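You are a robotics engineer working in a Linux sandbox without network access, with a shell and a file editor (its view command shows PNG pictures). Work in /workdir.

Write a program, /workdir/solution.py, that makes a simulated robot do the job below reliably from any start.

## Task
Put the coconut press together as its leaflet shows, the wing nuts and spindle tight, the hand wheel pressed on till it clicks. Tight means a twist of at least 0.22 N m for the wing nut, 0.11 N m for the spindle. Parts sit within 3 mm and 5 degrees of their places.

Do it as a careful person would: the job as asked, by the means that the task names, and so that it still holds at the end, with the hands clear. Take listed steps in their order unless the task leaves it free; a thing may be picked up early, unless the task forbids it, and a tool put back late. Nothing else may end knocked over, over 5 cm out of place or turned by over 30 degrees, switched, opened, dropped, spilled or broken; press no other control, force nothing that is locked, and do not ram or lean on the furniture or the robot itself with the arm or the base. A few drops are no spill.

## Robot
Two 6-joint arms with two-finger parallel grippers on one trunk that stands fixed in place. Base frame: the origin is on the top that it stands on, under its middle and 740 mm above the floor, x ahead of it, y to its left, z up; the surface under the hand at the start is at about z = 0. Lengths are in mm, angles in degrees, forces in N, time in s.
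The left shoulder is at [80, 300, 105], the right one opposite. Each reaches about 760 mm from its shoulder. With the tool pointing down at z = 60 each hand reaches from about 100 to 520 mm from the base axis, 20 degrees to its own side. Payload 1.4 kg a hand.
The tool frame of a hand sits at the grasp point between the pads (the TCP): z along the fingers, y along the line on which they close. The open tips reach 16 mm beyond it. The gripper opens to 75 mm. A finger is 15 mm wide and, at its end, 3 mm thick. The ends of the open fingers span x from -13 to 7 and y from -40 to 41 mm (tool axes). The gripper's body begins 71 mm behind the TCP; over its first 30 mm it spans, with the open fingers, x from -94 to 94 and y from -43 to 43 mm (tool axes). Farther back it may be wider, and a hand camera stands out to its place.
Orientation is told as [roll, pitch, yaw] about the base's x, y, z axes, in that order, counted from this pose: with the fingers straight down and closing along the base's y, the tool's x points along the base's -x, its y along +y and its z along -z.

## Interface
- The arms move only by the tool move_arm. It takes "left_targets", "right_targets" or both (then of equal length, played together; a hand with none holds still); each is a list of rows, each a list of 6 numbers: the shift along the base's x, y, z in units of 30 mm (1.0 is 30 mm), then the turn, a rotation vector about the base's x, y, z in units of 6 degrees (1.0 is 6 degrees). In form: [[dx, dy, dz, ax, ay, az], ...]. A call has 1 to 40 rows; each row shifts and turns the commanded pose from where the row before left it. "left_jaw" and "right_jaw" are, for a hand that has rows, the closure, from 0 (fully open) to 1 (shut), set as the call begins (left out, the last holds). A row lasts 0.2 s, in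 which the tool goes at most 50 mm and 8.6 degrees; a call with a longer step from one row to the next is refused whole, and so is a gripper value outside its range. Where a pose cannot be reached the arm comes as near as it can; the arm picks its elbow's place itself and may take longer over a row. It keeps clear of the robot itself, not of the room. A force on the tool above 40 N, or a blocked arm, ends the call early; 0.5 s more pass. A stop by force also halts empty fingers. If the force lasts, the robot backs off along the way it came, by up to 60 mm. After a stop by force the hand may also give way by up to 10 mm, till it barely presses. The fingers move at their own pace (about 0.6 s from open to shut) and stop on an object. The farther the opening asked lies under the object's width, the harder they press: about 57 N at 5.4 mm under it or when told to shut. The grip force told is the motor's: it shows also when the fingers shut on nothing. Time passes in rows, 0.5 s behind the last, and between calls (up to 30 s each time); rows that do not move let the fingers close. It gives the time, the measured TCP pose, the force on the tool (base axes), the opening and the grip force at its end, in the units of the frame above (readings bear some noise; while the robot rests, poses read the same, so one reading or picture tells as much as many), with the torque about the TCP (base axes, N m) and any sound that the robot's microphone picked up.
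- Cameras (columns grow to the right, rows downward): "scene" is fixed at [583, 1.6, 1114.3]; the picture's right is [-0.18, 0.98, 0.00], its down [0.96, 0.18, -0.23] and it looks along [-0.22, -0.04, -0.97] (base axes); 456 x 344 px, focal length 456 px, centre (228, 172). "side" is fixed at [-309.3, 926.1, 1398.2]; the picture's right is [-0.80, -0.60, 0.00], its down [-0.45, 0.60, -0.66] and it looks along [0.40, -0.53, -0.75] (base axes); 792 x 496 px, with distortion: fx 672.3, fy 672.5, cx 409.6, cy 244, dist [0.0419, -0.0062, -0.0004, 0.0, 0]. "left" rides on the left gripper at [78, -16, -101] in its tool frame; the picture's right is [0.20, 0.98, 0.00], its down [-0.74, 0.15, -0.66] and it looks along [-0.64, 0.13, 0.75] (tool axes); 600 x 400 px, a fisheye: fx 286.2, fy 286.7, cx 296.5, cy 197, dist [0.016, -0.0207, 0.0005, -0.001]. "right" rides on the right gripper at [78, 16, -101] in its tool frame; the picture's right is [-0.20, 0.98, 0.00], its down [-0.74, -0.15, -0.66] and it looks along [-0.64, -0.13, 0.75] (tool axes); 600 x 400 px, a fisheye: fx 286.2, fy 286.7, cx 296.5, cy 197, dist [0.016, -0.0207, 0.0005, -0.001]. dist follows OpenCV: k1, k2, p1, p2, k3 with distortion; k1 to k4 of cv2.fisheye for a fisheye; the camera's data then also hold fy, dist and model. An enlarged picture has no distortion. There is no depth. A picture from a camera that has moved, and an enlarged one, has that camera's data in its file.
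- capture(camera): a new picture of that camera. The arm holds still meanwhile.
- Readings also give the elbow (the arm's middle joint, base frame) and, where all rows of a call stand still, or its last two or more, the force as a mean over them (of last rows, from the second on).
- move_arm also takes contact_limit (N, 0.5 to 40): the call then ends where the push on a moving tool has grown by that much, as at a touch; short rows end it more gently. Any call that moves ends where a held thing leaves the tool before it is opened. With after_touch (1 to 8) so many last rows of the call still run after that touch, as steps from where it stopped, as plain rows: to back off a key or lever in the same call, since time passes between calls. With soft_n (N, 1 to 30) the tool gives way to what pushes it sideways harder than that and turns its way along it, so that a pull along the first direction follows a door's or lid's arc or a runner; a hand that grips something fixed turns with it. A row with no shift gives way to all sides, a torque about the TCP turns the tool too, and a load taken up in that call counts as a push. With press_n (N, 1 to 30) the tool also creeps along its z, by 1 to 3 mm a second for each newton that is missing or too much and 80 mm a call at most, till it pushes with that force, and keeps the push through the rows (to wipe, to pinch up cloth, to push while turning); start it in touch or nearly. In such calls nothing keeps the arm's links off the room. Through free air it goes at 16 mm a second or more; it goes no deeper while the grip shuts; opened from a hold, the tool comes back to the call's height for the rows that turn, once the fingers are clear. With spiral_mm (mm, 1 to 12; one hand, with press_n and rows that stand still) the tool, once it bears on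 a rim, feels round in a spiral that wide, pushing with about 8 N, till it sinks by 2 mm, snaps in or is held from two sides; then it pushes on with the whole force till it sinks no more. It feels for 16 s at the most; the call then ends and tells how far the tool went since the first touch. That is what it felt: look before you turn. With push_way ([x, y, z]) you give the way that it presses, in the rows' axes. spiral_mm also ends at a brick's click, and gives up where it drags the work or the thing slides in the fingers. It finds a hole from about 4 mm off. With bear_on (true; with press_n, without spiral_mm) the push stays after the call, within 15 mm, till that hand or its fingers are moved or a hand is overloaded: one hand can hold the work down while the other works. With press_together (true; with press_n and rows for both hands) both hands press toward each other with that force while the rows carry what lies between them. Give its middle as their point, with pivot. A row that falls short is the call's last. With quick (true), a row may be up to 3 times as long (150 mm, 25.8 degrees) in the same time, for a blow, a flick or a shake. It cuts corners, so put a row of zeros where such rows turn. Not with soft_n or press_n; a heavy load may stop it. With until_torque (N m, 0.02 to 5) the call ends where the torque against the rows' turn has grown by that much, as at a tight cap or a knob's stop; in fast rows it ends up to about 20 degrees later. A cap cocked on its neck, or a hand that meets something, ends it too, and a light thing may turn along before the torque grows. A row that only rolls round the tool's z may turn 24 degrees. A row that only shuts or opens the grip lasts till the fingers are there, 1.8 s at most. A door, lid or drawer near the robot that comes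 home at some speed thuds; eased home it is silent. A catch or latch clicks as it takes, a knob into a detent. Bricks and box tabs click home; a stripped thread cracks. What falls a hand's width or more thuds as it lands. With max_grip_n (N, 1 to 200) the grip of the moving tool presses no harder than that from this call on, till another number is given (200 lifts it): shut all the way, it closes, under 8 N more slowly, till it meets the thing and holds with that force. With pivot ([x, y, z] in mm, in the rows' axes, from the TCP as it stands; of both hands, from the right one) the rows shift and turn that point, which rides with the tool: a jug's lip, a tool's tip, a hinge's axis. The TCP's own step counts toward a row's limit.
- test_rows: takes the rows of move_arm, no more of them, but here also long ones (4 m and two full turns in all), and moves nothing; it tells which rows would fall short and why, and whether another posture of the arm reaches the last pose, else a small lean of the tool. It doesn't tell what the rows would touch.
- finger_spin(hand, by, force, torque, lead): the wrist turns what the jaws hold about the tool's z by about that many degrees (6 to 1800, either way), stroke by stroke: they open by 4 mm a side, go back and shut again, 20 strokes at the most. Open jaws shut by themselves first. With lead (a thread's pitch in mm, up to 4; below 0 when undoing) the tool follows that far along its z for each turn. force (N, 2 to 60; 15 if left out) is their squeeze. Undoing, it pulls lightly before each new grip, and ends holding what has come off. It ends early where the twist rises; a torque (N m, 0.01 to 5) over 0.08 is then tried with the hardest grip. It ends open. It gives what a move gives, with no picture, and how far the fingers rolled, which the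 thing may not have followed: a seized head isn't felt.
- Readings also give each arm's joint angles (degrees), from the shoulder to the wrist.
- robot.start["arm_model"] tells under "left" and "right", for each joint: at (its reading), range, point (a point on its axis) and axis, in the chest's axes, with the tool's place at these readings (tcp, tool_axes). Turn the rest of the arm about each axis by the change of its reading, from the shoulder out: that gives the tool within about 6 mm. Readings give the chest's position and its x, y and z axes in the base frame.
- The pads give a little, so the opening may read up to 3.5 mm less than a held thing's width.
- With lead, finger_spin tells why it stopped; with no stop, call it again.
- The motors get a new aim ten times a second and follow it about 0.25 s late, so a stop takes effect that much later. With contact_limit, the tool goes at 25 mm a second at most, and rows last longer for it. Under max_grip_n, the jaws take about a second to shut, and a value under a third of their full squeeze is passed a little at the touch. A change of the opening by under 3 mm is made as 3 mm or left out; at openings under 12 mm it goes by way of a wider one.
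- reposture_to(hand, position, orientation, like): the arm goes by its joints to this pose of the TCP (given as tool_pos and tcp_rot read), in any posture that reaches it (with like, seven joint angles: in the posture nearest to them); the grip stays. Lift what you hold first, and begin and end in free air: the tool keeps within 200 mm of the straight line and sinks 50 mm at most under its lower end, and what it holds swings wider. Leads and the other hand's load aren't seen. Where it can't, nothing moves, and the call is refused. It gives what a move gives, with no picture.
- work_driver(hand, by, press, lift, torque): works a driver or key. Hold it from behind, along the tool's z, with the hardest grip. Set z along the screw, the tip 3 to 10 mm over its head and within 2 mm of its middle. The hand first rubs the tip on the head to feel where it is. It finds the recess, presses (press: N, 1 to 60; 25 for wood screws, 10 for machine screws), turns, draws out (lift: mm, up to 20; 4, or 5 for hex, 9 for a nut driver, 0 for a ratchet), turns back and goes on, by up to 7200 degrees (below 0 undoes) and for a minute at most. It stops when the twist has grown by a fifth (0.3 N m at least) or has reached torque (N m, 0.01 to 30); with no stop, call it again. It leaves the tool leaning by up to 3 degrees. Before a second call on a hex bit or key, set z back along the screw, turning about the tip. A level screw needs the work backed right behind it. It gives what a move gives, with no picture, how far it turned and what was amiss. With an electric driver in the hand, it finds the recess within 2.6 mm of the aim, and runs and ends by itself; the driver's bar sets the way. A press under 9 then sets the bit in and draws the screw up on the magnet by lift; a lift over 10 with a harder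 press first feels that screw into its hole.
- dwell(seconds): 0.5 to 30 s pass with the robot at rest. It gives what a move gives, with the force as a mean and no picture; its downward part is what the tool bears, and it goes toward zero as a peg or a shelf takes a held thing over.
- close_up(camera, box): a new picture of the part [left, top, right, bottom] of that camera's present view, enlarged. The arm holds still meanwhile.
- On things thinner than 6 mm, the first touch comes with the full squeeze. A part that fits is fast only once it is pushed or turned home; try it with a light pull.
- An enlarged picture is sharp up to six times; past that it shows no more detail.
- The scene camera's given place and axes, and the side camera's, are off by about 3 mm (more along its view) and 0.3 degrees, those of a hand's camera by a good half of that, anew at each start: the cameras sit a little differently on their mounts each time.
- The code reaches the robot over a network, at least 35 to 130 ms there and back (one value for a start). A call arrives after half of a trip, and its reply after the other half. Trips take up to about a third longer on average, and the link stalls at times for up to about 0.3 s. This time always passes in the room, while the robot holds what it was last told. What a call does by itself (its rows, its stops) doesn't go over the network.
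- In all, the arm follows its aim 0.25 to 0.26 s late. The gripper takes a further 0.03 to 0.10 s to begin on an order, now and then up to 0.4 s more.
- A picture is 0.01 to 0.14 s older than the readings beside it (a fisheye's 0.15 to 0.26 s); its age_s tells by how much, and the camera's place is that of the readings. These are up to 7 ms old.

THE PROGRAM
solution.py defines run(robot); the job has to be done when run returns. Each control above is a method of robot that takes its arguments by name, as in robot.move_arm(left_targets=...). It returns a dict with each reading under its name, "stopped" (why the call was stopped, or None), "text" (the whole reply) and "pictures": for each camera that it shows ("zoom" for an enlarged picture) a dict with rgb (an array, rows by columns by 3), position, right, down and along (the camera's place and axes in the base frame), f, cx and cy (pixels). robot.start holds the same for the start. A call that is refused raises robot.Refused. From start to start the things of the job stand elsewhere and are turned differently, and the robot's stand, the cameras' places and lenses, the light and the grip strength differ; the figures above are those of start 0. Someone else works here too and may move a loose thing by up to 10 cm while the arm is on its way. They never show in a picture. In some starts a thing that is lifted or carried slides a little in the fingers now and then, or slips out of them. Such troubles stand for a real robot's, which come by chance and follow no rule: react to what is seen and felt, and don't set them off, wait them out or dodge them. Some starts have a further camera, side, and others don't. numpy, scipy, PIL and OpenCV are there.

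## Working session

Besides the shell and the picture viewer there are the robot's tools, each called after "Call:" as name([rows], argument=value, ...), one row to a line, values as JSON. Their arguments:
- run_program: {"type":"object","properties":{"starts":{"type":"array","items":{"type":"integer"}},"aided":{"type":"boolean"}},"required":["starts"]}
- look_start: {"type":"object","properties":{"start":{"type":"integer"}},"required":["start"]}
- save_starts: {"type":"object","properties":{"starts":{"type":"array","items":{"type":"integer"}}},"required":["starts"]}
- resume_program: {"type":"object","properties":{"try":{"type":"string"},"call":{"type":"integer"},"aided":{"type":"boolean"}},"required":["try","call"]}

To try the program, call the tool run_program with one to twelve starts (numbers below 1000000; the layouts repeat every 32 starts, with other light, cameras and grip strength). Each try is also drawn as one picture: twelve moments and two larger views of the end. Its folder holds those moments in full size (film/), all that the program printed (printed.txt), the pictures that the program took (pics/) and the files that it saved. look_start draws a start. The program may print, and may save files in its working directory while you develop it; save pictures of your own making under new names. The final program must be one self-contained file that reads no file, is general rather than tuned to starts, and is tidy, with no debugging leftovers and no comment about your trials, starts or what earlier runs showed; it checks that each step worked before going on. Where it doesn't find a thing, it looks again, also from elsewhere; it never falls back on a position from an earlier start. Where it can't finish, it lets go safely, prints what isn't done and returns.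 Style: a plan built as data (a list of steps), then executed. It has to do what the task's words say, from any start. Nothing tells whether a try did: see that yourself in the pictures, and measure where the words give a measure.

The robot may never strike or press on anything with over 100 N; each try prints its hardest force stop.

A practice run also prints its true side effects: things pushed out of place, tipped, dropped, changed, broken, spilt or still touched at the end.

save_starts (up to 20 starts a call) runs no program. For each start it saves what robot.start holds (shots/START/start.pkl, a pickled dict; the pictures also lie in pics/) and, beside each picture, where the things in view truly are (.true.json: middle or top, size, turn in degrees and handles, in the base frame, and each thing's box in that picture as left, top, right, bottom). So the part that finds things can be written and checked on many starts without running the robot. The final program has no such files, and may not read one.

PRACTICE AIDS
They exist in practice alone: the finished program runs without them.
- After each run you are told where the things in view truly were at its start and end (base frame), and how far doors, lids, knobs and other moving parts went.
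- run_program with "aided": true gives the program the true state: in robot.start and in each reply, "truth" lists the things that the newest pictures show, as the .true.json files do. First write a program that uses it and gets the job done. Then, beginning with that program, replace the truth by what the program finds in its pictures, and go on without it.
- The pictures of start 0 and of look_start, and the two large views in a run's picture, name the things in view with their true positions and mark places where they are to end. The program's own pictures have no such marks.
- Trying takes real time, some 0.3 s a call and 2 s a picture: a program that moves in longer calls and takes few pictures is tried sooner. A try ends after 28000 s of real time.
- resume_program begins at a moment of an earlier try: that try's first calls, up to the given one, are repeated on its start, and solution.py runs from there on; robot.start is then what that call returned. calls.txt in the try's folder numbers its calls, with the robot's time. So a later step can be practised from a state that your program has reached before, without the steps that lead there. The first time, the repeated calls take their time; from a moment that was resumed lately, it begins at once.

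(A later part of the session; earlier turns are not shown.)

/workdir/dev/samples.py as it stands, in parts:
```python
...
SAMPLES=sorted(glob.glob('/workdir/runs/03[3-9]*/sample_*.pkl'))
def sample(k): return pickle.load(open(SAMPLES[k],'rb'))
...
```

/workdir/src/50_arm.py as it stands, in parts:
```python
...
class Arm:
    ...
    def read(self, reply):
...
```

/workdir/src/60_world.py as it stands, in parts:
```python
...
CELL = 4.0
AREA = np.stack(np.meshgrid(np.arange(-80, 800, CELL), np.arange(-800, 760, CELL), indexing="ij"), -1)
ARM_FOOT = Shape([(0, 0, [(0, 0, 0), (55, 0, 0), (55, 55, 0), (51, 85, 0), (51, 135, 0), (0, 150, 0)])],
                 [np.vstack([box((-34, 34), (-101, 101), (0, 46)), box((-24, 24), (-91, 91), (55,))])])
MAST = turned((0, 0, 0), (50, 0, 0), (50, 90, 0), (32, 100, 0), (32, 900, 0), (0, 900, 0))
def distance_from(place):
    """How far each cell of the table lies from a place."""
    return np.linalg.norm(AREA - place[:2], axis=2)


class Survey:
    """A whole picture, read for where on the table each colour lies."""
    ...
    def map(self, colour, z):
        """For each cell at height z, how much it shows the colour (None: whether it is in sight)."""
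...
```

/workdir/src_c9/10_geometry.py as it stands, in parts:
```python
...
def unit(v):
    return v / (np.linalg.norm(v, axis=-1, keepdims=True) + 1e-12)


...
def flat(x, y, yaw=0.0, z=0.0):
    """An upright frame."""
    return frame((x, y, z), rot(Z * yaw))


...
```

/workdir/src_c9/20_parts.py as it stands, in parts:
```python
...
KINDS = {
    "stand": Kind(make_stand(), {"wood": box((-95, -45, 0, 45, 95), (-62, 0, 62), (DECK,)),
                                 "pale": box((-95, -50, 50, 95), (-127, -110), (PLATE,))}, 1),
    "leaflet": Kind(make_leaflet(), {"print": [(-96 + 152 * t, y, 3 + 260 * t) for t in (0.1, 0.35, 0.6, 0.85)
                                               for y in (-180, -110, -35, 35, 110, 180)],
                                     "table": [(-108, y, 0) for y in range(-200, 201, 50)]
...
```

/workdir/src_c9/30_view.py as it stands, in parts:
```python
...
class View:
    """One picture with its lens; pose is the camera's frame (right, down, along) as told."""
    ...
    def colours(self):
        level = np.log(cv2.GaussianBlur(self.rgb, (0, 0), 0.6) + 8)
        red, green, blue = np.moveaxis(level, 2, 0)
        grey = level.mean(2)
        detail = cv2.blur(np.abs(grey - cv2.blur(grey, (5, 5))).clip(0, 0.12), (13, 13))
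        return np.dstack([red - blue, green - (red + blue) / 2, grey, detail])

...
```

```bash
cd /workdir; cat dev/mk.sh dev/t_plan.py dev/t_drop.py dev/samples.py dev/off.py dev/lib.py; cat dev/harness.py
```

```text
#!/bin/bash
# mk.sh test.py [extra line]: build a development solution.py
cd /workdir; (for f in src/*.py; do cat $f; echo; echo; done; cat dev/harness.py; cat $1; echo "$2") > solution.py; python3 -c "import ast;ast.parse(open('/workdir/solution.py').read())"
RESUME = None; STEPS = range(11); QUIET = True
def run(robot):
    rb = Log(robot); w = None
    try:
        names = [s.part for s in PLAN]; steps = [PLAN[k] for k in STEPS]; step = None
        if RESUME:
            w = restore('/workdir/runs/%s/cp_%s.pkl' % (RESUME[0], RESUME[1].replace(' ', '_')), rb); steps = [s for s in steps if names.index(s.part) >= names.index(RESUME[1])]
        else:
            w = Job(rb); w.get_ready(); compare(w.world); checkpoint(w, rb, 'begun')
        for step in steps:
            checkpoint(w, rb, step.part); ok = w.do(step); compare(w.world, [step.part, 'stand'])
            if not ok: print('NOT DONE', step.part); break
        checkpoint(w, rb, 'end'); w.stand_down(step)
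    except Exception: traceback.print_exc()
    finally: rb.save()
CHANCE = 0.6; GATHER = True
class Askew(BaseException): pass
DROP = dict(armed=None, rng=None, count=0)
_send, _bring = Arm.send, Worker.bring
def send(self, aims, gap=None, **options):
    if DROP['armed'] and self.held and len(aims) > 5:
        DROP['armed'] = None; k = min(int(DROP['rng'].integers(4, 10)), len(aims) - 1)
        _send(self, aims[:k], gap, **options); drop(self, aims[k:k + 1])
    return _send(self, aims, gap, **options)
def drop(arm, aims):
    name, at = arm.held.name, arm.held.middle()
    _send(arm, [*aims, aims[-1]], arm.opening); arm.jaws(0, rows=6); arm.robot.capture(camera='scene')
    t = true_of(name, at); DROP['last'] = t
    trace('DROP', name, at, 'lies', t['centre'], 'tilt', t['tilt'], 'z', t['foot_top_z'])
    raise Trouble('injected drop')
def true_of(name, at):
    return min((t for n, t in DEV['truth'][name.split()[-1]]), key=lambda t: np.linalg.norm(np.array(t['centre'][:2]) - at[:2]))
def bring(self, arm, step, way):
    if step.part in DROP['parts']: DROP['parts'].remove(step.part); DROP['armed'] = True
    return _bring(self, arm, step, way)
Arm.send, Worker.bring = send, bring
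def askew(name, t):
    return t['foot_top_z'][0] > 3 or (abs(t['tilt'] - 82) > 5 if name == 'spindle' else t['tilt'] > 3)
def gather(w, thing):
    W, rb, rng = w.world, w.world.robot, DROP['rng']
    for arm in w.arms:
        if arm.held: arm.held = None; w.let_go(arm)
    rb.capture(camera='scene'); t = true_of(thing.name, np.array(DROP['last']['centre'], float)); c = np.array(t['centre'], float)
    lost = thing.middle(); thing.sure = False; W.lose(thing)
    r = t['size'][0] / 2 if thing.name != 'crossbar' else 60
    W.ghosts[thing] = (turned((0, 0, 0), (r, 0, 0), (r, t['foot_top_z'][1], 0), (0, t['foot_top_z'][1], 0)), flat(*c[:2]))
    views = []
    def keep(camera):
        whole = rb.capture(camera=camera.name)['pictures'][camera.name]; aim = c + rng.normal(size=3) * [10, 10, 0]; s = thing.shape.radius + 30
        class R:
            def close_up(s, **k): r = rb.close_up(**k); s.p = r['pictures']['zoom']; return r
            def capture(s, **k): s.p = None; return {'pictures': {camera.name: whole}}
        W.robot = R(); W.robot.p = None
        try: W.picture(camera, aim + np.vstack([np.eye(3), -np.eye(3)]) * s); zoom = W.robot.p
        finally: W.robot = rb
        views.append(dict(camera=camera.name, pose=camera.pose(), whole=whole, zoom=zoom, aim=aim, balls=np.vstack([a.bulk() for a in w.arms]),
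                          things={n: x.pose() for n, x in W.things.items() if x.known}))
    for arm in w.arms: w.park(arm)
    for camera in W.fixed: keep(camera)
    for distance, steep in ((310, 1.0), (250, 1.0), (250, 0.0)):
        arm = w.face(c, distance, steep)
        if arm: W.orient(arm); keep(arm.camera)
    DROP['count'] += 1
    pickle.dump(dict(part=thing.name, truth=t, lost=lost, views=views, top=W.top, bare=W.bare, all={k: [e[1] for e in v] for k, v in DEV['truth'].items()}), open('sample_%d.pkl' % DROP['count'], 'wb'))
    trace('SAMPLE', DROP['count'], thing.name, t['centre'], t['tilt'])
def throw(w, step):
    """Drop a part so that it overlaps something."""
    W, rng = w.world, DROP['rng']; thing = W[step.part]
    choice = max((w.best(a, thing, w.table_merits(a, thing, thing.pose()[None])[0], *w.seat_merits(a, step)) for a in w.arms), key=lambda c: c.merit)
    if choice.merit <= 0: choice = w.relay(step)[0]
    if choice.merit <= 0: return
    arm = choice.arm; w.clear_for(arm); w.pick(thing, choice)
    hold = inv(thing.pose()) @ arm.pose(); R = (w.seat(step) @ choice.way)[:3, :3]
    others = [x for x in W.things.values() if x.known and x is not thing and x.name != 'leaflet' and x.parent is None] + [W['stand']] * 6
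    room = Room(W, arm, alone=True)
    for _ in range(400):
        o = others[rng.integers(len(others))]; p = apply(o.pose(), o.shape.skin[rng.integers(len(o.shape.skin))])
        p = p + np.r_[rng.normal(size=2) * thing.shape.radius * 0.45, rng.uniform(30, 110)]
        T = frame(p, R if rng.uniform() < .5 else thing.pose()[:3, :3]) @ hold; q = joints_for(T, arm.base)
        if arm.ease(q) > 6 and room.clearance(q) > 20: break
    else: return w.lay_down(arm, step)
    w.go(arm, T)
    try: drop(arm, [arm.aim])
    except Trouble: pass
    gather(w, thing)
def run(robot):
    rb = Log(robot); rng = DROP['rng'] = np.random.default_rng(int(robot.start['pictures']['scene']['rgb'].sum()))
    DROP['parts'] = [s.part for s in PLAN if rng.uniform() < CHANCE]
    try:
        w = Job(rb); w.get_ready(); checkpoint(w, rb, 'begun'); step = None; left = list(PLAN); _recover = w.recover
        def recover(self, step):
            t = DROP.pop('last', None)
            if GATHER and t and askew(step.part, t) and np.linalg.norm(np.array(t['centre']) - apply(self.seat(step), self.world[step.part].shape.centre)) > 6:
                DROP['last'] = t; raise Askew()
            Worker.recover(self, step)
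        Job.recover = recover
        try:
            while left:
                step = left.pop(0); checkpoint(w, rb, step.part); ok = w.do(step); compare(w.world, [step.part, 'stand'])
                if not ok: print('NOT DONE', step.part); break
            checkpoint(w, rb, 'end'); w.stand_down(step)
            if ok: return
        except Askew:
            print('ASKEW', step.part, DROP['last']); DROP['parts'] = []; gather(w, w.world[step.part])
        DROP['parts'] = []
        for step in (PLAN[::-1] if GATHER else []):
            try:
                if w.world[step.part].known and w.world[step.part].parent is None:
                    if not w.world[step.support].known: step = Step(step.part, 'stand', flat(0, 0, z=DECK + 40), (10,), 1)
                    throw(w, step)
            except MISHAPS as trouble:
                trace('TROUBLE', step.part, trouble, where=True)
                try: w.stand_down(step)
                except MISHAPS: pass
    except Exception: traceback.print_exc()
    finally: rb.save()
exec(open('/workdir/dev/off.py').read())
SAMPLES=sorted(glob.glob('/workdir/runs/03[3-9]*/sample_*.pkl'))
def sample(k): return pickle.load(open(SAMPLES[k],'rb'))
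if __name__=='__main__':
    ims=[]
    for k in map(int,sys.argv[1:]):
        s=sample(k); v=[v for v in s['views'] if v['camera'] in('left','right')]
        if not v: continue
        v=v[0]; im=cv2.resize((v['zoom'] or v['whole'])['rgb'],(200,200),interpolation=cv2.INTER_AREA)[...,::-1].copy()
        cv2.putText(im,'%d %s %d z%d'%(k,s['part'].split()[-1],s['truth']['tilt'],s['truth']['centre'][2]),(2,12),0,.42,(0,255,255),1,cv2.LINE_AA); ims.append(im)
    ims+=[ims[0]*0]*(-len(ims)%7); cv2.imwrite('/tmp/m.png',np.vstack([np.hstack(ims[i:i+7]) for i in range(0,len(ims),7)]))
# offline: load(run,tag) -> Job from a checkpoint
exec(open('/workdir/dev/lib.py').read()); exec(open('/workdir/dev/harness.py').read())
def trace(*a,**k): pass
def load(run,tag): return restore('/workdir/runs/%s/cp_%s.pkl'%(run,tag.replace(' ','_')),None)
def step_of(n): return [s for s in PLAN if s.part==n][0]
def topview(w,focus=None,half=170,extra=(),arm_q=None,scale=None):
    W=w.world; c=np.array([350,0]) if focus is None else np.array(focus[:2]); half=half if focus is not None else 700
    k=scale or 330/half; n=int(2*half*k); im=np.full((n,n,3),255,np.uint8)
    px=lambda p:(np.c_[(c[1]-np.atleast_2d(p)[:,1]),(c[0]-np.atleast_2d(p)[:,0])]*k+n/2).astype(np.int32)
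    for m,col in ((W.top,(235,235,235)),(W.bare,(255,235,215))):
        for u,v in px(AREA[m>0]): cv2.rectangle(im,(int(u-2*k),int(v-2*k)),(int(u+2*k),int(v+2*k)),col,-1)
    for shape,pose in W.obstacles()+list(extra):
        for piece in shape.pieces: cv2.polylines(im,[cv2.convexHull(px(apply(pose,piece)))],True,(0,0,0),1)
    for n_,t in W.things.items():
        if t.known: cv2.putText(im,n_,tuple(int(v) for v in px(t.pose()[:3,3])[0]),0,.4,(0,0,255),1)
    if arm_q:
        for arm,q,gap in arm_q:
            for b in arm.balls(q,gap): cv2.circle(im,tuple(int(v) for v in px(b[:3])[0]),max(int(b[3]*k),1),(0,150,0),1)
    return im
import sys,pickle,glob,time; sys.path.insert(0,'/workdir/dev')
for f in sorted(glob.glob('/workdir/src/*.py')): exec(compile(open(f).read(),f,'exec'))
import truth
from mont import mont
np.set_printoptions(precision=2,suppress=True,linewidth=220)
NM={'press stand':'stand','drip pan':'pan','sieve disc':'sieve','pulp bag':'bag','press cylinder':'cylinder','piston':'piston','enamel beaker':'beaker','spindle block':'block','wing nut':'nut','crossbar':'crossbar','hand wheel':'wheel','spindle':'spindle','press leaflet':'leaflet'}
def truepose(t):
    if t['name']=='press leaflet': return flat(*t['centre'][:2],t['yaw']+90)
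    return flat(*t['centre'][:2],t['yaw'])@frame((0,{'press stand':26.3,'drip pan':16}.get(t['name'],0),0))
def trace(*a,**k): pass
class Fake:
    Refused=Exception
    def __init__(s,start): s.start=start
    def capture(s,camera): return {'pictures':{camera:s.start['pictures'][camera]}}
def start(s): return pickle.load(open(f'/workdir/shots/{s}/start.pkl','rb'))
import json
from PIL import Image
def pic(run,n,cam=None):
    f=[f for f in glob.glob(f'/workdir/runs/{run}/pics/%03d_*.png'%n) if cam is None or cam in f][0]
    d=json.load(open(f[:-4]+'.json')); d['rgb']=np.array(Image.open(f).convert('RGB')); return d
def over(fit,scale=2,spacing=5,box=None):
    im=fit.view.rgb.clip(0,255).astype(np.uint8); im=cv2.resize(im,None,fx=scale,fy=scale,interpolation=cv2.INTER_CUBIC)
    for u,v in (fit.view.project(fit.visible(fit.view,fit.pose,spacing)[0])+.5)*scale-.5: cv2.circle(im,(int(u*16),int(v*16)),14,(255,0,0),-1,cv2.LINE_AA,4)
    return im if box is None else im[int(box[1]*scale):int(box[3]*scale),int(box[0]*scale):int(box[2]*scale)]
def mock(s,cls=None):
    w=(cls or Job)(Fake(start(s))); W=w.world; nuts=['first nut','second nut']
    for t in truth.things(s):
        if t['name'] in NM:
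            n=NM[t['name']]; n=nuts.pop(0) if n=='nut' else n
            T=truepose(t); W.stand_up(W[n],W[n].kind.rests[0],T[0,3],T[1,3],yaw_of(T),1)
    if not W["leaflet"].known: W.stand_up(W["leaflet"],frame(),644,W["stand"].pose()[1,3]+20,0,1)
    for a,turn in zip(w.arms,(45,0)): a.q=REST+turn*np.eye(6)[0]; a.calibrated=True
    return w

# ---- development harness
import pickle, time, traceback, os, sys
np.set_printoptions(precision=2, suppress=True, linewidth=250)
NM = {'press stand':'stand','drip pan':'pan','sieve disc':'sieve','pulp bag':'bag','press cylinder':'cylinder','piston':'piston','enamel beaker':'beaker','spindle block':'block','wing nut':'nut','crossbar':'crossbar','hand wheel':'wheel','spindle':'spindle','press leaflet':'leaflet'}
DEV = dict(n=0, t=0.0, ov=0, truth={}, t0=time.time(), file=None, moves=[], pic=0)
class Log:
    def __init__(s, robot, first=0):
        s.r = robot; s.start = robot.start; s.Refused = robot.Refused; s.spent = {}; DEV['n'] = first; s.note(robot.start)
    def note(s, r):
        DEV['t'] = r.get('time', DEV['t']); DEV['pic'] += len(r.get('pictures') or {})
        tr = r.get('truth') or []
        if isinstance(tr, dict): tr = tr.get('things', [])
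        for nm in {t['name'] for t in tr}:
            if nm in NM: DEV['truth'][NM[nm]] = [(DEV['n'], t) for t in tr if t['name'] == nm]
    def __getattr__(s, n):
        def f(**k):
            t = time.time(); r = getattr(s.r, n)(**k); a = s.spent.setdefault(n, [0, 0]); a[0] += 1; a[1] += time.time() - t
            DEV['n'] += 1; s.note(r)
            if n not in ('capture', 'close_up'):
                DEV['moves'].append((DEV['n'], n, k, {a: b for a, b in r.items() if a != 'pictures'}))
                for key in r:
                    if 'sound' in key or 'hear' in key: trace('SOUND', key, r[key])
            return r
        return f
    def save(s):
        pickle.dump(DEV['moves'], open('moves.pkl', 'wb')); print({k: (v[0], round(v[1])) for k, v in s.spent.items()}, 'real', round(time.time() - DEV['t0']), 'cpu', round(time.process_time()), 'sim', DEV['t'])
def fmt(a):
    if isinstance(a, (float, np.floating)): return '%.2f' % a
    if isinstance(a, (np.ndarray, tuple, list)):
        try: return '[' + ' '.join('%.2f' % v for v in np.ravel(np.array(a, float))) + ']'
        except Exception: pass
    return str(a)
def trace(*a, fit=None, where=False):
    if where: a += (' < '.join('%s:%d' % (x.name, x.lineno) for x in traceback.extract_tb(sys.exc_info()[2])[::-1][:6]),)
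    if DEV['file'] is None: DEV['file'] = open('trace.txt', 'w')
    tag = ''
    if fit is not None:
        DEV['ov'] += 1; tag = ' ov%04d' % DEV['ov']
        im = np.ascontiguousarray(fit.view.rgb.clip(0, 255).astype(np.uint8)[..., ::-1])
        p = fit.visible(fit.view, fit.pose, 7)[0]
        for u, v in fit.view.project(p): cv2.circle(im, (int(u * 16), int(v * 16)), 14, (0, 0, 255), -1, cv2.LINE_AA, 4)
        cv2.putText(im, '%d ' % DEV['ov'] + ' '.join(fmt(x) for x in a[:5]), (4, 16), 0, 0.55, (0, 255, 255), 1, cv2.LINE_AA)
        cv2.imwrite('ov%04d.jpg' % DEV['ov'], im, [cv2.IMWRITE_JPEG_QUALITY, 80])
    DEV['file'].write('%d %.0f ' % (DEV['n'], DEV['t']) + ' '.join(fmt(x) for x in a) + tag + '\n'); DEV['file'].flush()
def compare(world, names=None):
    for name, th in world.things.items():
        if names and name not in names: continue
        tr = DEV['truth'].get(name.split()[-1])
        if not th.known: trace('cmp', name, 'UNKNOWN'); continue
        T = th.pose(); c = apply(T, th.shape.centre)
        if not tr: trace('cmp', name, c, 'no truth'); continue
        n, t = min(tr, key=lambda e: np.linalg.norm(np.array(e[1]['centre']) - c))
        trace('cmp', name, c, 'err', c - t['centre'], 'yaw', yaw_of(T), t['yaw'], 'lean', lean_of(T), t['tilt'], 'at', n)
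def shared():
    d = {('g', k): v for k, v in globals().items() if isinstance(v, type) and v.__module__ == Shape.__module__}
    d.update({('k', k): v for k, v in KINDS.items()}); d.update({('s', k): v.shape for k, v in KINDS.items()})
    d.update({('m', 0): ARM_FOOT, ('m', 1): MAST}); return d
def checkpoint(obj, rb, tag):
    ids = {id(v): k for k, v in shared().items()}; ids[id(rb)] = ('r', 0)
    class P(pickle.Pickler):
        def persistent_id(s, o): return ids.get(id(o))
    for arm in obj.arms: arm.reply = {k: v for k, v in arm.reply.items() if k != 'pictures'}
    P(open('cp_%s.pkl' % tag.replace(' ', '_'), 'wb')).dump((DEV['n'], obj)); trace('CHECKPOINT', tag, DEV['n'])
def restore(path, rb):
    d = shared(); d['r', 0] = rb
    class U(pickle.Unpickler):
        def persistent_load(s, k): return d[k]
    DEV['n'], obj = U(open(path, 'rb')).load()
    W = obj.world
    if not hasattr(W, 'vain'): W.vain = collections.defaultdict(list); W.odd = np.zeros(AREA.shape[:2], bool)
    return obj
```

```bash
cd /workdir; cat dev/slips.py; python3 dev/slips.py 2>&1 | tail -30; python3 - <<'E'
exec(open('/workdir/dev/samples.py').read().replace("__name__=='__main__'","False"))
for k in range(len(SAMPLES)):
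    s=sample(k); t=s['truth']; print(k,SAMPLES[k].split('/')[3][4:],s['part'].split()[-1],np.round(t['centre']).astype(int),'tilt',t['tilt'],'z',t['foot_top_z'],len(s['views']),end=' | ' if k%2==0 else '\n')
E
```

```text
import pickle,glob,sys,numpy as np,re
np.set_printoptions(precision=0,suppress=True)
for f in sorted(g for r in sys.argv[1:] for g in glob.glob('/workdir/runs/%s*/moves.pkl'%r)):
    M=pickle.load(open(f,'rb'))
    for i,(n,name,k,r) in enumerate(M):
        s=r.get('stopped')
        if s and ('left' in s and 'tool' in s or 'leav' in s or 'slip' in s or 'lost' in s) :
            hand='left' if 'left_targets' in k else 'right'
            print(f.split('/')[3],n,s[:70],np.array(r[hand+'_tool_pos']))
0 start106 crossbar [ 440 -309   14] tilt 168 z [-9.0, 36.0] 5 | 1 start106 wheel [ 473 -222   13] tilt 180 z [0.0, 26.0] 5
2 start106 spindle [ 253 -388   12] tilt 81 z [-10.0, 34.0] 5 | 3 start106 nut [ 347 -249   20] tilt 0 z [8.0, 32.0] 5
4 start76 beaker [ 258 -119   24] tilt 15 z [-2.0, 50.0] 5 | 5 start76 sieve [173 217  21] tilt 15 z [-5.0, 46.0] 5
6 start76 wheel [ 303 -181   17] tilt 38 z [-15.0, 49.0] 5 | 7 start76 spindle [ 37 -51  12] tilt 82 z [-11.0, 34.0] 5
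8 start76 nut [326 146  12] tilt 0 z [0.0, 24.0] 5 | 9 start76 nut [167 164  12] tilt 180 z [0.0, 24.0] 5
10 start76 crossbar [185 -61  24] tilt 4 z [5.0, 42.0] 5 | 11 start76 piston [401 423  23] tilt 0 z [0.0, 46.0] 5
12 start76 cylinder [319 357  47] tilt 90 z [-19.0, 114.0] 4 | 13 start76 bag [305 198  48] tilt 22 z [-4.0, 99.0] 5
14 start77 beaker [ 282 -212   27] tilt 0 z [8.0, 47.0] 5 | 15 start77 pan [252  34  45] tilt 27 z [-2.0, 93.0] 5
16 start77 wheel [ 273 -419   13] tilt 0 z [0.0, 26.0] 5 | 17 start77 spindle [ 287 -221   42] tilt 137 z [3.0, 81.0] 5
18 start77 nut [ 152 -111   64] tilt 0 z [52.0, 76.0] 5 | 19 start77 nut [ 197 -174   18] tilt 90 z [5.0, 32.0] 5
20 start77 crossbar [220  32  11] tilt 0 z [0.0, 22.0] 5 | 21 start77 cylinder [399  72  44] tilt 0 z [0.0, 88.0] 5
22 start77 bag [139 128  48] tilt 13 z [4.0, 93.0] 5 | 23 start77 sieve [147  44  48] tilt 44 z [-2.0, 98.0] 5
24 start79 sieve [343 384  12] tilt 156 z [-22.0, 45.0] 5 | 25 start79 wheel [ 205 -222   13] tilt 0 z [0.0, 26.0] 5
26 start79 spindle [ 342 -299   12] tilt 82 z [-11.0, 34.0] 5 | 27 start79 nut [229 -84  20] tilt 0 z [8.0, 32.0] 5
28 start79 nut [ 426 -395   10] tilt 90 z [-8.0, 28.0] 5 | 29 start79 crossbar [ 267 -238   31] tilt 11 z [0.0, 62.0] 5
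30 start79 piston [ 170 -112   27] tilt 7 z [-1.0, 55.0] 5 | 31 start79 cylinder [221 -95  68] tilt 27 z [-1.0, 138.0] 5
32 start79 bag [  9 118  33] tilt 0 z [0.0, 65.0] 5 | 33 start81 piston [258 -16  30] tilt 11 z [-3.0, 63.0] 5
34 start81 wheel [ 412 -151   13] tilt 180 z [0.0, 26.0] 5 | 35 start81 spindle [ 440 -315   12] tilt 81 z [-13.0, 37.0] 5
36 start81 nut [ 328 -306   12] tilt 0 z [0.0, 24.0] 5 | 37 start81 nut [ 289 -241   40] tilt 0 z [28.0, 52.0] 5
38 start81 crossbar [ 330 -107   17] tilt 3 z [0.0, 35.0] 5 | 39 start85 beaker [ 408 -167   71] tilt 0 z [52.0, 91.0] 5
40 start85 wheel [ 295 -401   13] tilt 180 z [0.0, 26.0] 5 | 41 start85 nut [ 413 -472   12] tilt 0 z [0.0, 24.0] 5
42 start85 nut [ 325 -532   10] tilt 90 z [-8.0, 28.0] 5 | 43 start85 crossbar [ 467 -223   63] tilt 0 z [52.0, 74.0] 5
44 start85 piston [368  12  43] tilt 0 z [20.0, 66.0] 5 | 45 start85 cylinder [239  38  55] tilt 16 z [-3.0, 113.0] 5
46 start85 bag [96 75 42] tilt 20 z [-6.0, 91.0] 5 | 47 start86 wheel [ 218 -288   13] tilt 180 z [0.0, 26.0] 5
48 start86 nut [ 405 -292   10] tilt 89 z [-8.0, 28.0] 5 | 49 start86 nut [276 -68  64] tilt 0 z [52.0, 76.0] 5
50 start86 crossbar [ 245 -431   16] tilt 90 z [0.0, 32.0] 5 | 51 start86 piston [151  21  25] tilt 149 z [-22.0, 72.0] 5
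52 start86 cylinder [209  48  60] tilt 70 z [-3.0, 123.0] 4 | 53 start86 bag [213 155  46] tilt 6 z [9.0, 82.0] 5
54 start94 cylinder [416 351  48] tilt 90 z [-14.0, 110.0] 4 | 55 start94 wheel [ 480 -402   13] tilt 180 z [0.0, 26.0] 5
56 start94 spindle [435 -25  20] tilt 81 z [-2.0, 42.0] 5 | 57 start94 nut [ 327 -188   10] tilt 90 z [-8.0, 28.0] 5
58 start94 nut [ 324 -243   40] tilt 0 z [28.0, 52.0] 5 | 59 start94 crossbar [451 -21  38] tilt 160 z [-9.0, 85.0] 5
60 start94 piston [251 -10  53] tilt 44 z [4.0, 101.0] 5 | 61 start98 beaker [ 446 -114   24] tilt 84 z [-5.0, 53.0] 5
62 start98 pan [445 -57  61] tilt 38 z [-8.0, 131.0] 2 | 63 start98 wheel [ 288 -313   41] tilt 0 z [28.0, 54.0] 5
64 start98 spindle [ 182 -167   12] tilt 81 z [-11.0, 35.0] 5 | 65 start98 nut [243   9  18] tilt 90 z [0.0, 36.0] 5
66 start98 nut [ 295 -365   10] tilt 90 z [-8.0, 28.0] 5 | 67 start98 crossbar [238 -20  50] tilt 22 z [0.0, 100.0] 5
68 start98 piston [285 419  23] tilt 0 z [0.0, 46.0] 5 | 69 start98 bag [480  71  40] tilt 91 z [-16.0, 97.0] 5
70 start98 sieve [307 236  25] tilt 10 z [6.0, 44.0] 5 | 71 start99 nut [ 225 -309   10] tilt 90 z [-8.0, 28.0] 5
72 start99 wheel [ -20 -141   26] tilt 90 z [-7.0, 58.0] 5 | 73 start99 spindle [316   8  39] tilt 141 z [-2.0, 81.0] 5
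```

```bash
cd /workdir; python3 dev/slips.py 030 031 032 033 2>&1 | tail -30; grep -h "TROUBLE" runs/03[0-2]*/trace.txt | cut -c1-130 | grep -i "left\|leav" | head -30; cat dev/tr.sh
```

```text
030_start44 334 stopped in row 7 (left hand): the held thing left the tool; the comman [ 171. -190.   94.]
030_start44 732 stopped in row 7 (left hand): the held thing left the tool; the comman [150.  43. 194.]
030_start48 223 stopped in row 8 (left hand): the held thing left the tool; the comman [311. 410.  84.]
030_start48 760 stopped in row 12 (right hand): the held thing left the tool; the comm [333. -42. 193.]
030_start48 796 stopped in row 12 (right hand): the held thing left the tool; the comm [332. -42. 190.]
031_start58 305 stopped in row 5 (left hand): the held thing left the tool; the comman [431. 169. 235.]
031_start58 741 stopped in row 15 (right hand): the held thing left the tool; the comm [ 297. -108.  189.]
031_start58 822 stopped in row 18 (left hand): the held thing left the tool; the comma [306.  95. 194.]
031_start62 216 stopped in row 18 (left hand): the held thing left the tool; the comma [358.  91. 121.]
032_start69 407 stopped in row 6 (right hand): the held thing left the tool; the comma [ 500. -205.   75.]
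032_start72 231 stopped in row 7 (left hand): the held thing left the tool; the comman [366. 260. 158.]
032_start72 291 stopped in row 6 (left hand): the held thing left the tool; the comman [480. 292. 113.]
032_start72 314 stopped in row 5 (left hand): the held thing left the tool; the comman [488. 288. 110.]
032_start75 144 stopped in row 6 (right hand): the held thing left the tool; the comma [ 364. -131.  224.]
032_start75 255 stopped in row 5 (right hand): the held thing left the tool; the comma [409. -91.  84.]
032_start80 504 stopped in row 6 (right hand): the held thing left the tool; the comma [ 245. -188.   55.]
033_start98 396 stopped in row 7 (left hand): the held thing left the tool; the comman [487. 247. 128.]
033_start99 140 stopped in row 5 (left hand): the held thing left the tool; the comman [172.  62. 129.]
334 328 TROUBLE piston the arm was stopped: stopped in row 7 (left hand): the held thing left the tool; the commanded pose is now 
223 269 TROUBLE sieve the arm was stopped: stopped in row 8 (left hand): the held thing left the tool; the commanded pose is now t
305 288 TROUBLE cylinder the arm was stopped: stopped in row 5 (left hand): the held thing left the tool; the commanded pose is no
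216 255 TROUBLE sieve the arm was stopped: stopped in row 18 (left hand): the held thing left the tool; the commanded pose is now 
407 378 TROUBLE crossbar the arm was stopped: stopped in row 6 (right hand): the held thing left the tool; the commanded pose is n
231 289 TROUBLE sieve the arm was stopped: stopped in row 7 (left hand): the held thing left the tool; the commanded pose is now t
291 353 TROUBLE bag the arm was stopped: stopped in row 6 (left hand): the held thing left the tool; the commanded pose is now the
314 383 TROUBLE bag the arm was stopped: stopped in row 5 (left hand): the held thing left the tool; the commanded pose is now the
144 139 TROUBLE pan the arm was stopped: stopped in row 6 (right hand): the held thing left the tool; the commanded pose is now th
255 284 TROUBLE pan the arm was stopped: stopped in row 5 (right hand): the held thing left the tool; the commanded pose is now th
504 491 TROUBLE first nut the arm was stopped: stopped in row 6 (right hand): the held thing left the tool; the commanded pose is 
#!/bin/bash
# tr.sh run from to [width]: the trace between two patterns, without the looks
grep -v -e ' look ' -e ' around ' -e examine -e ' find ' -e ' cmp ' -e ' stroke ' -e ' twist ' /workdir/runs/$1/trace.txt | sed -n "/$2/,/$3/p" | cut -c1-${4:-150}
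```

```bash
cd /workdir; cp -r src src_c10
cat > dev/peaks.py <<'E'
exec(open('/workdir/dev/samples.py').read().replace("__name__=='__main__'","False"))
FIX=[(ARM_FOOT,flat(60,300)),(ARM_FOOT,flat(60,-300)),(MAST,flat(0,0))]
def kind_of(n): return KINDS[n.split()[-1]]
def peaks(s,v,count=6):
    kind=kind_of(s['part']); colour=kind.colours[0][0]; view=View(v['whole'])
    every=FIX+[(kind_of(n).shape,T) for n,T in v['things'].items()]
    some=FIX+[(kind_of(n).shape,T) for n,T in v['things'].items() if n=='leaflet' or kind_of(n).colours[0][0]==colour]
    a,b=Survey(view,v['pose'],every,v['balls']),Survey(view,v['pose'],some,v['balls'])
    b.colours=a.colours
    m=(0.5*a.map(colour,16.)+0.5*b.map(colour,16.))*s['top']
    sg=min(kind.shape.radius,60)*0.4/CELL
    m=ndimage.gaussian_filter(m,sg)-0.7*ndimage.gaussian_filter(m,2.5*sg)
    m*=0.25+0.75*np.exp(-(distance_from(s['lost'])/250)**2)
    out=[]
    for _ in range(count):
        at=np.unravel_index(m.argmax(),m.shape); out.append((m[at],np.r_[AREA[at],16])); m[distance_from(AREA[at])<max(kind.shape.radius*.8,35)]=0
    return out
if __name__=='__main__':
    for k in range(len(SAMPLES)):
        s=sample(k); c=np.array(s['truth']['centre'],float); row=[]
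        for v in s['views'][:3]:
            P=peaks(s,v); e=v['pose'][:3,3]; d=[np.linalg.norm(np.cross(c-e,unit(p-e))) for _,p in P]; r=kind_of(s['part']).shape.radius
            hit=[i for i in range(len(P)) if d[i]<max(.8*r,25)]
            row.append('%s:%s'%(v['camera'][:2],'%d/%.2f/%d'%(hit[0],P[hit[0]][0],d[hit[0]]) if hit else '-'))
        print(k,s['part'].split()[-1][:5],*row,end=' | ' if k%2==0 else '\n')
E
python3 dev/peaks.py
```

```text
0 cross sc:0/0.32/50 si:0/0.35/41 ri:0/0.34/38 | 1 wheel sc:0/0.50/5 si:- ri:0/0.42/11
2 spind sc:- si:- ri:0/0.26/16 | 3 nut sc:0/0.15/4 si:- ri:0/0.15/1
4 beake sc:0/0.58/6 si:2/0.22/17 ri:0/0.61/8 | 5 sieve sc:0/0.60/0 si:0/0.19/10 ri:0/0.53/6
6 wheel sc:0/0.67/3 si:0/0.51/10 ri:0/0.66/1 | 7 spind sc:2/0.23/2 si:- ri:0/0.24/9
8 nut sc:0/0.22/3 si:- le:0/0.15/2 | 9 nut sc:0/0.25/5 si:- le:0/0.19/1
10 cross sc:0/0.26/74 si:0/0.18/38 ri:0/0.19/79 | 11 pisto sc:0/0.36/4 si:0/0.39/8 le:0/0.44/6
12 cylin sc:0/0.13/42 si:1/0.13/45 le:0/0.33/43 | 13 bag sc:0/0.29/14 si:0/0.42/8 le:0/0.37/22
14 beake sc:- si:0/0.55/11 ri:0/0.40/9 | 15 pan sc:0/0.49/4 si:0/0.62/18 le:0/0.47/6
16 wheel sc:0/0.40/9 si:0/0.58/10 ri:0/0.58/3 | 17 spind sc:- si:0/0.44/1 ri:0/0.33/3
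18 nut sc:0/0.13/3 si:0/0.13/9 ri:2/0.09/6 | 19 nut sc:0/0.18/5 si:1/0.11/4 ri:-
20 cross sc:0/0.18/58 si:0/0.35/50 le:0/0.30/57 | 21 cylin sc:0/0.47/10 si:0/0.42/15 le:0/0.28/30
22 bag sc:0/0.33/6 si:0/0.31/10 ri:0/0.32/11 | 23 sieve sc:0/0.41/15 si:0/0.47/16 le:0/0.48/20
24 sieve sc:0/0.57/1 si:0/0.57/5 le:0/0.55/5 | 25 wheel sc:0/0.50/5 si:0/0.28/7 ri:0/0.52/1
26 spind sc:0/0.35/8 si:0/0.38/6 ri:0/0.29/17 | 27 nut sc:0/0.17/5 si:1/0.15/6 ri:0/0.09/5
28 nut sc:0/0.28/8 si:0/0.35/6 ri:0/0.20/8 | 29 cross sc:0/0.34/52 si:0/0.38/46 ri:0/0.18/84
30 pisto sc:0/0.66/7 si:0/0.56/10 ri:0/0.65/11 | 31 cylin sc:0/0.34/35 si:0/0.44/34 ri:0/0.20/49
32 bag sc:0/0.36/7 si:0/0.27/22 le:0/0.38/5 | 33 pisto sc:0/0.59/3 si:- ri:0/0.61/6
34 wheel sc:0/0.49/1 si:0/0.42/5 ri:1/0.33/12 | 35 spind sc:0/0.34/15 si:0/0.32/1 ri:1/0.29/15
36 nut sc:0/0.25/2 si:0/0.26/3 ri:0/0.24/1 | 37 nut sc:1/0.17/4 si:1/0.16/4 ri:1/0.12/3
38 cross sc:0/0.34/53 si:0/0.39/45 ri:0/0.35/56 | 39 beake sc:0/0.29/6 si:0/0.26/11 ri:0/0.30/10
40 wheel sc:- si:0/0.35/10 ri:0/0.57/6 | 41 nut sc:- si:0/0.19/12 ri:0/0.34/0
42 nut sc:0/0.16/1 si:0/0.24/2 ri:0/0.15/6 | 43 cross sc:0/0.21/53 si:0/0.18/61 ri:0/0.23/34
44 pisto sc:0/0.53/19 si:0/0.56/13 le:0/0.55/18 | 45 cylin sc:0/0.31/27 si:0/0.50/29 le:0/0.40/33
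46 bag sc:0/0.47/15 si:5/0.03/37 le:0/0.53/10 | 47 wheel sc:0/0.45/8 si:- ri:0/0.42/5
48 nut sc:0/0.33/12 si:- ri:0/0.19/12 | 49 nut sc:0/0.22/4 si:- ri:1/0.05/13
50 cross sc:0/0.24/50 si:0/0.19/47 ri:0/0.16/19 | 51 pisto sc:- si:5/0.00/21 le:0/0.45/8
52 cylin sc:- si:- le:1/0.30/35 | 53 bag sc:0/0.33/5 si:0/0.23/15 le:0/0.31/6
54 cylin sc:1/0.14/48 si:2/0.14/46 le:0/0.32/38 | 55 wheel sc:0/0.46/7 si:0/0.14/21 ri:0/0.46/7
56 spind sc:0/0.31/9 si:0/0.23/29 ri:0/0.23/13 | 57 nut sc:0/0.37/9 si:0/0.27/4 ri:0/0.16/6
58 nut sc:1/0.20/3 si:0/0.28/11 ri:1/0.11/9 | 59 cross sc:0/0.33/38 si:0/0.06/13 ri:0/0.34/30
60 pisto sc:0/0.48/25 si:- ri:0/0.50/25 | 61 beake sc:0/0.39/12 si:0/0.40/12 ri:0/0.21/11
62 pan sc:2/0.16/46 si:2/0.09/43 | 63 wheel sc:0/0.61/9 si:0/0.56/9 ri:0/0.62/10
64 spind sc:0/0.36/9 si:0/0.30/9 le:0/0.29/13 | 65 nut sc:0/0.18/6 si:0/0.16/11 le:0/0.07/11
66 nut sc:0/0.35/3 si:0/0.34/5 ri:0/0.12/2 | 67 cross sc:0/0.34/61 si:0/0.33/49 ri:0/0.24/47
68 pisto sc:0/0.42/7 si:0/0.42/2 le:0/0.42/3 | 69 bag sc:0/0.39/21 si:0/0.58/8 le:0/0.50/14
70 sieve sc:0/0.15/28 si:0/0.29/11 le:0/0.28/12 | 71 nut sc:0/0.36/4 si:0/0.44/4 ri:0/0.16/8
72 wheel sc:0/0.13/2 si:5/0.05/16 ri:- | 73 spind sc:0/0.26/16 si:0/0.25/12 le:0/0.23/0
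```

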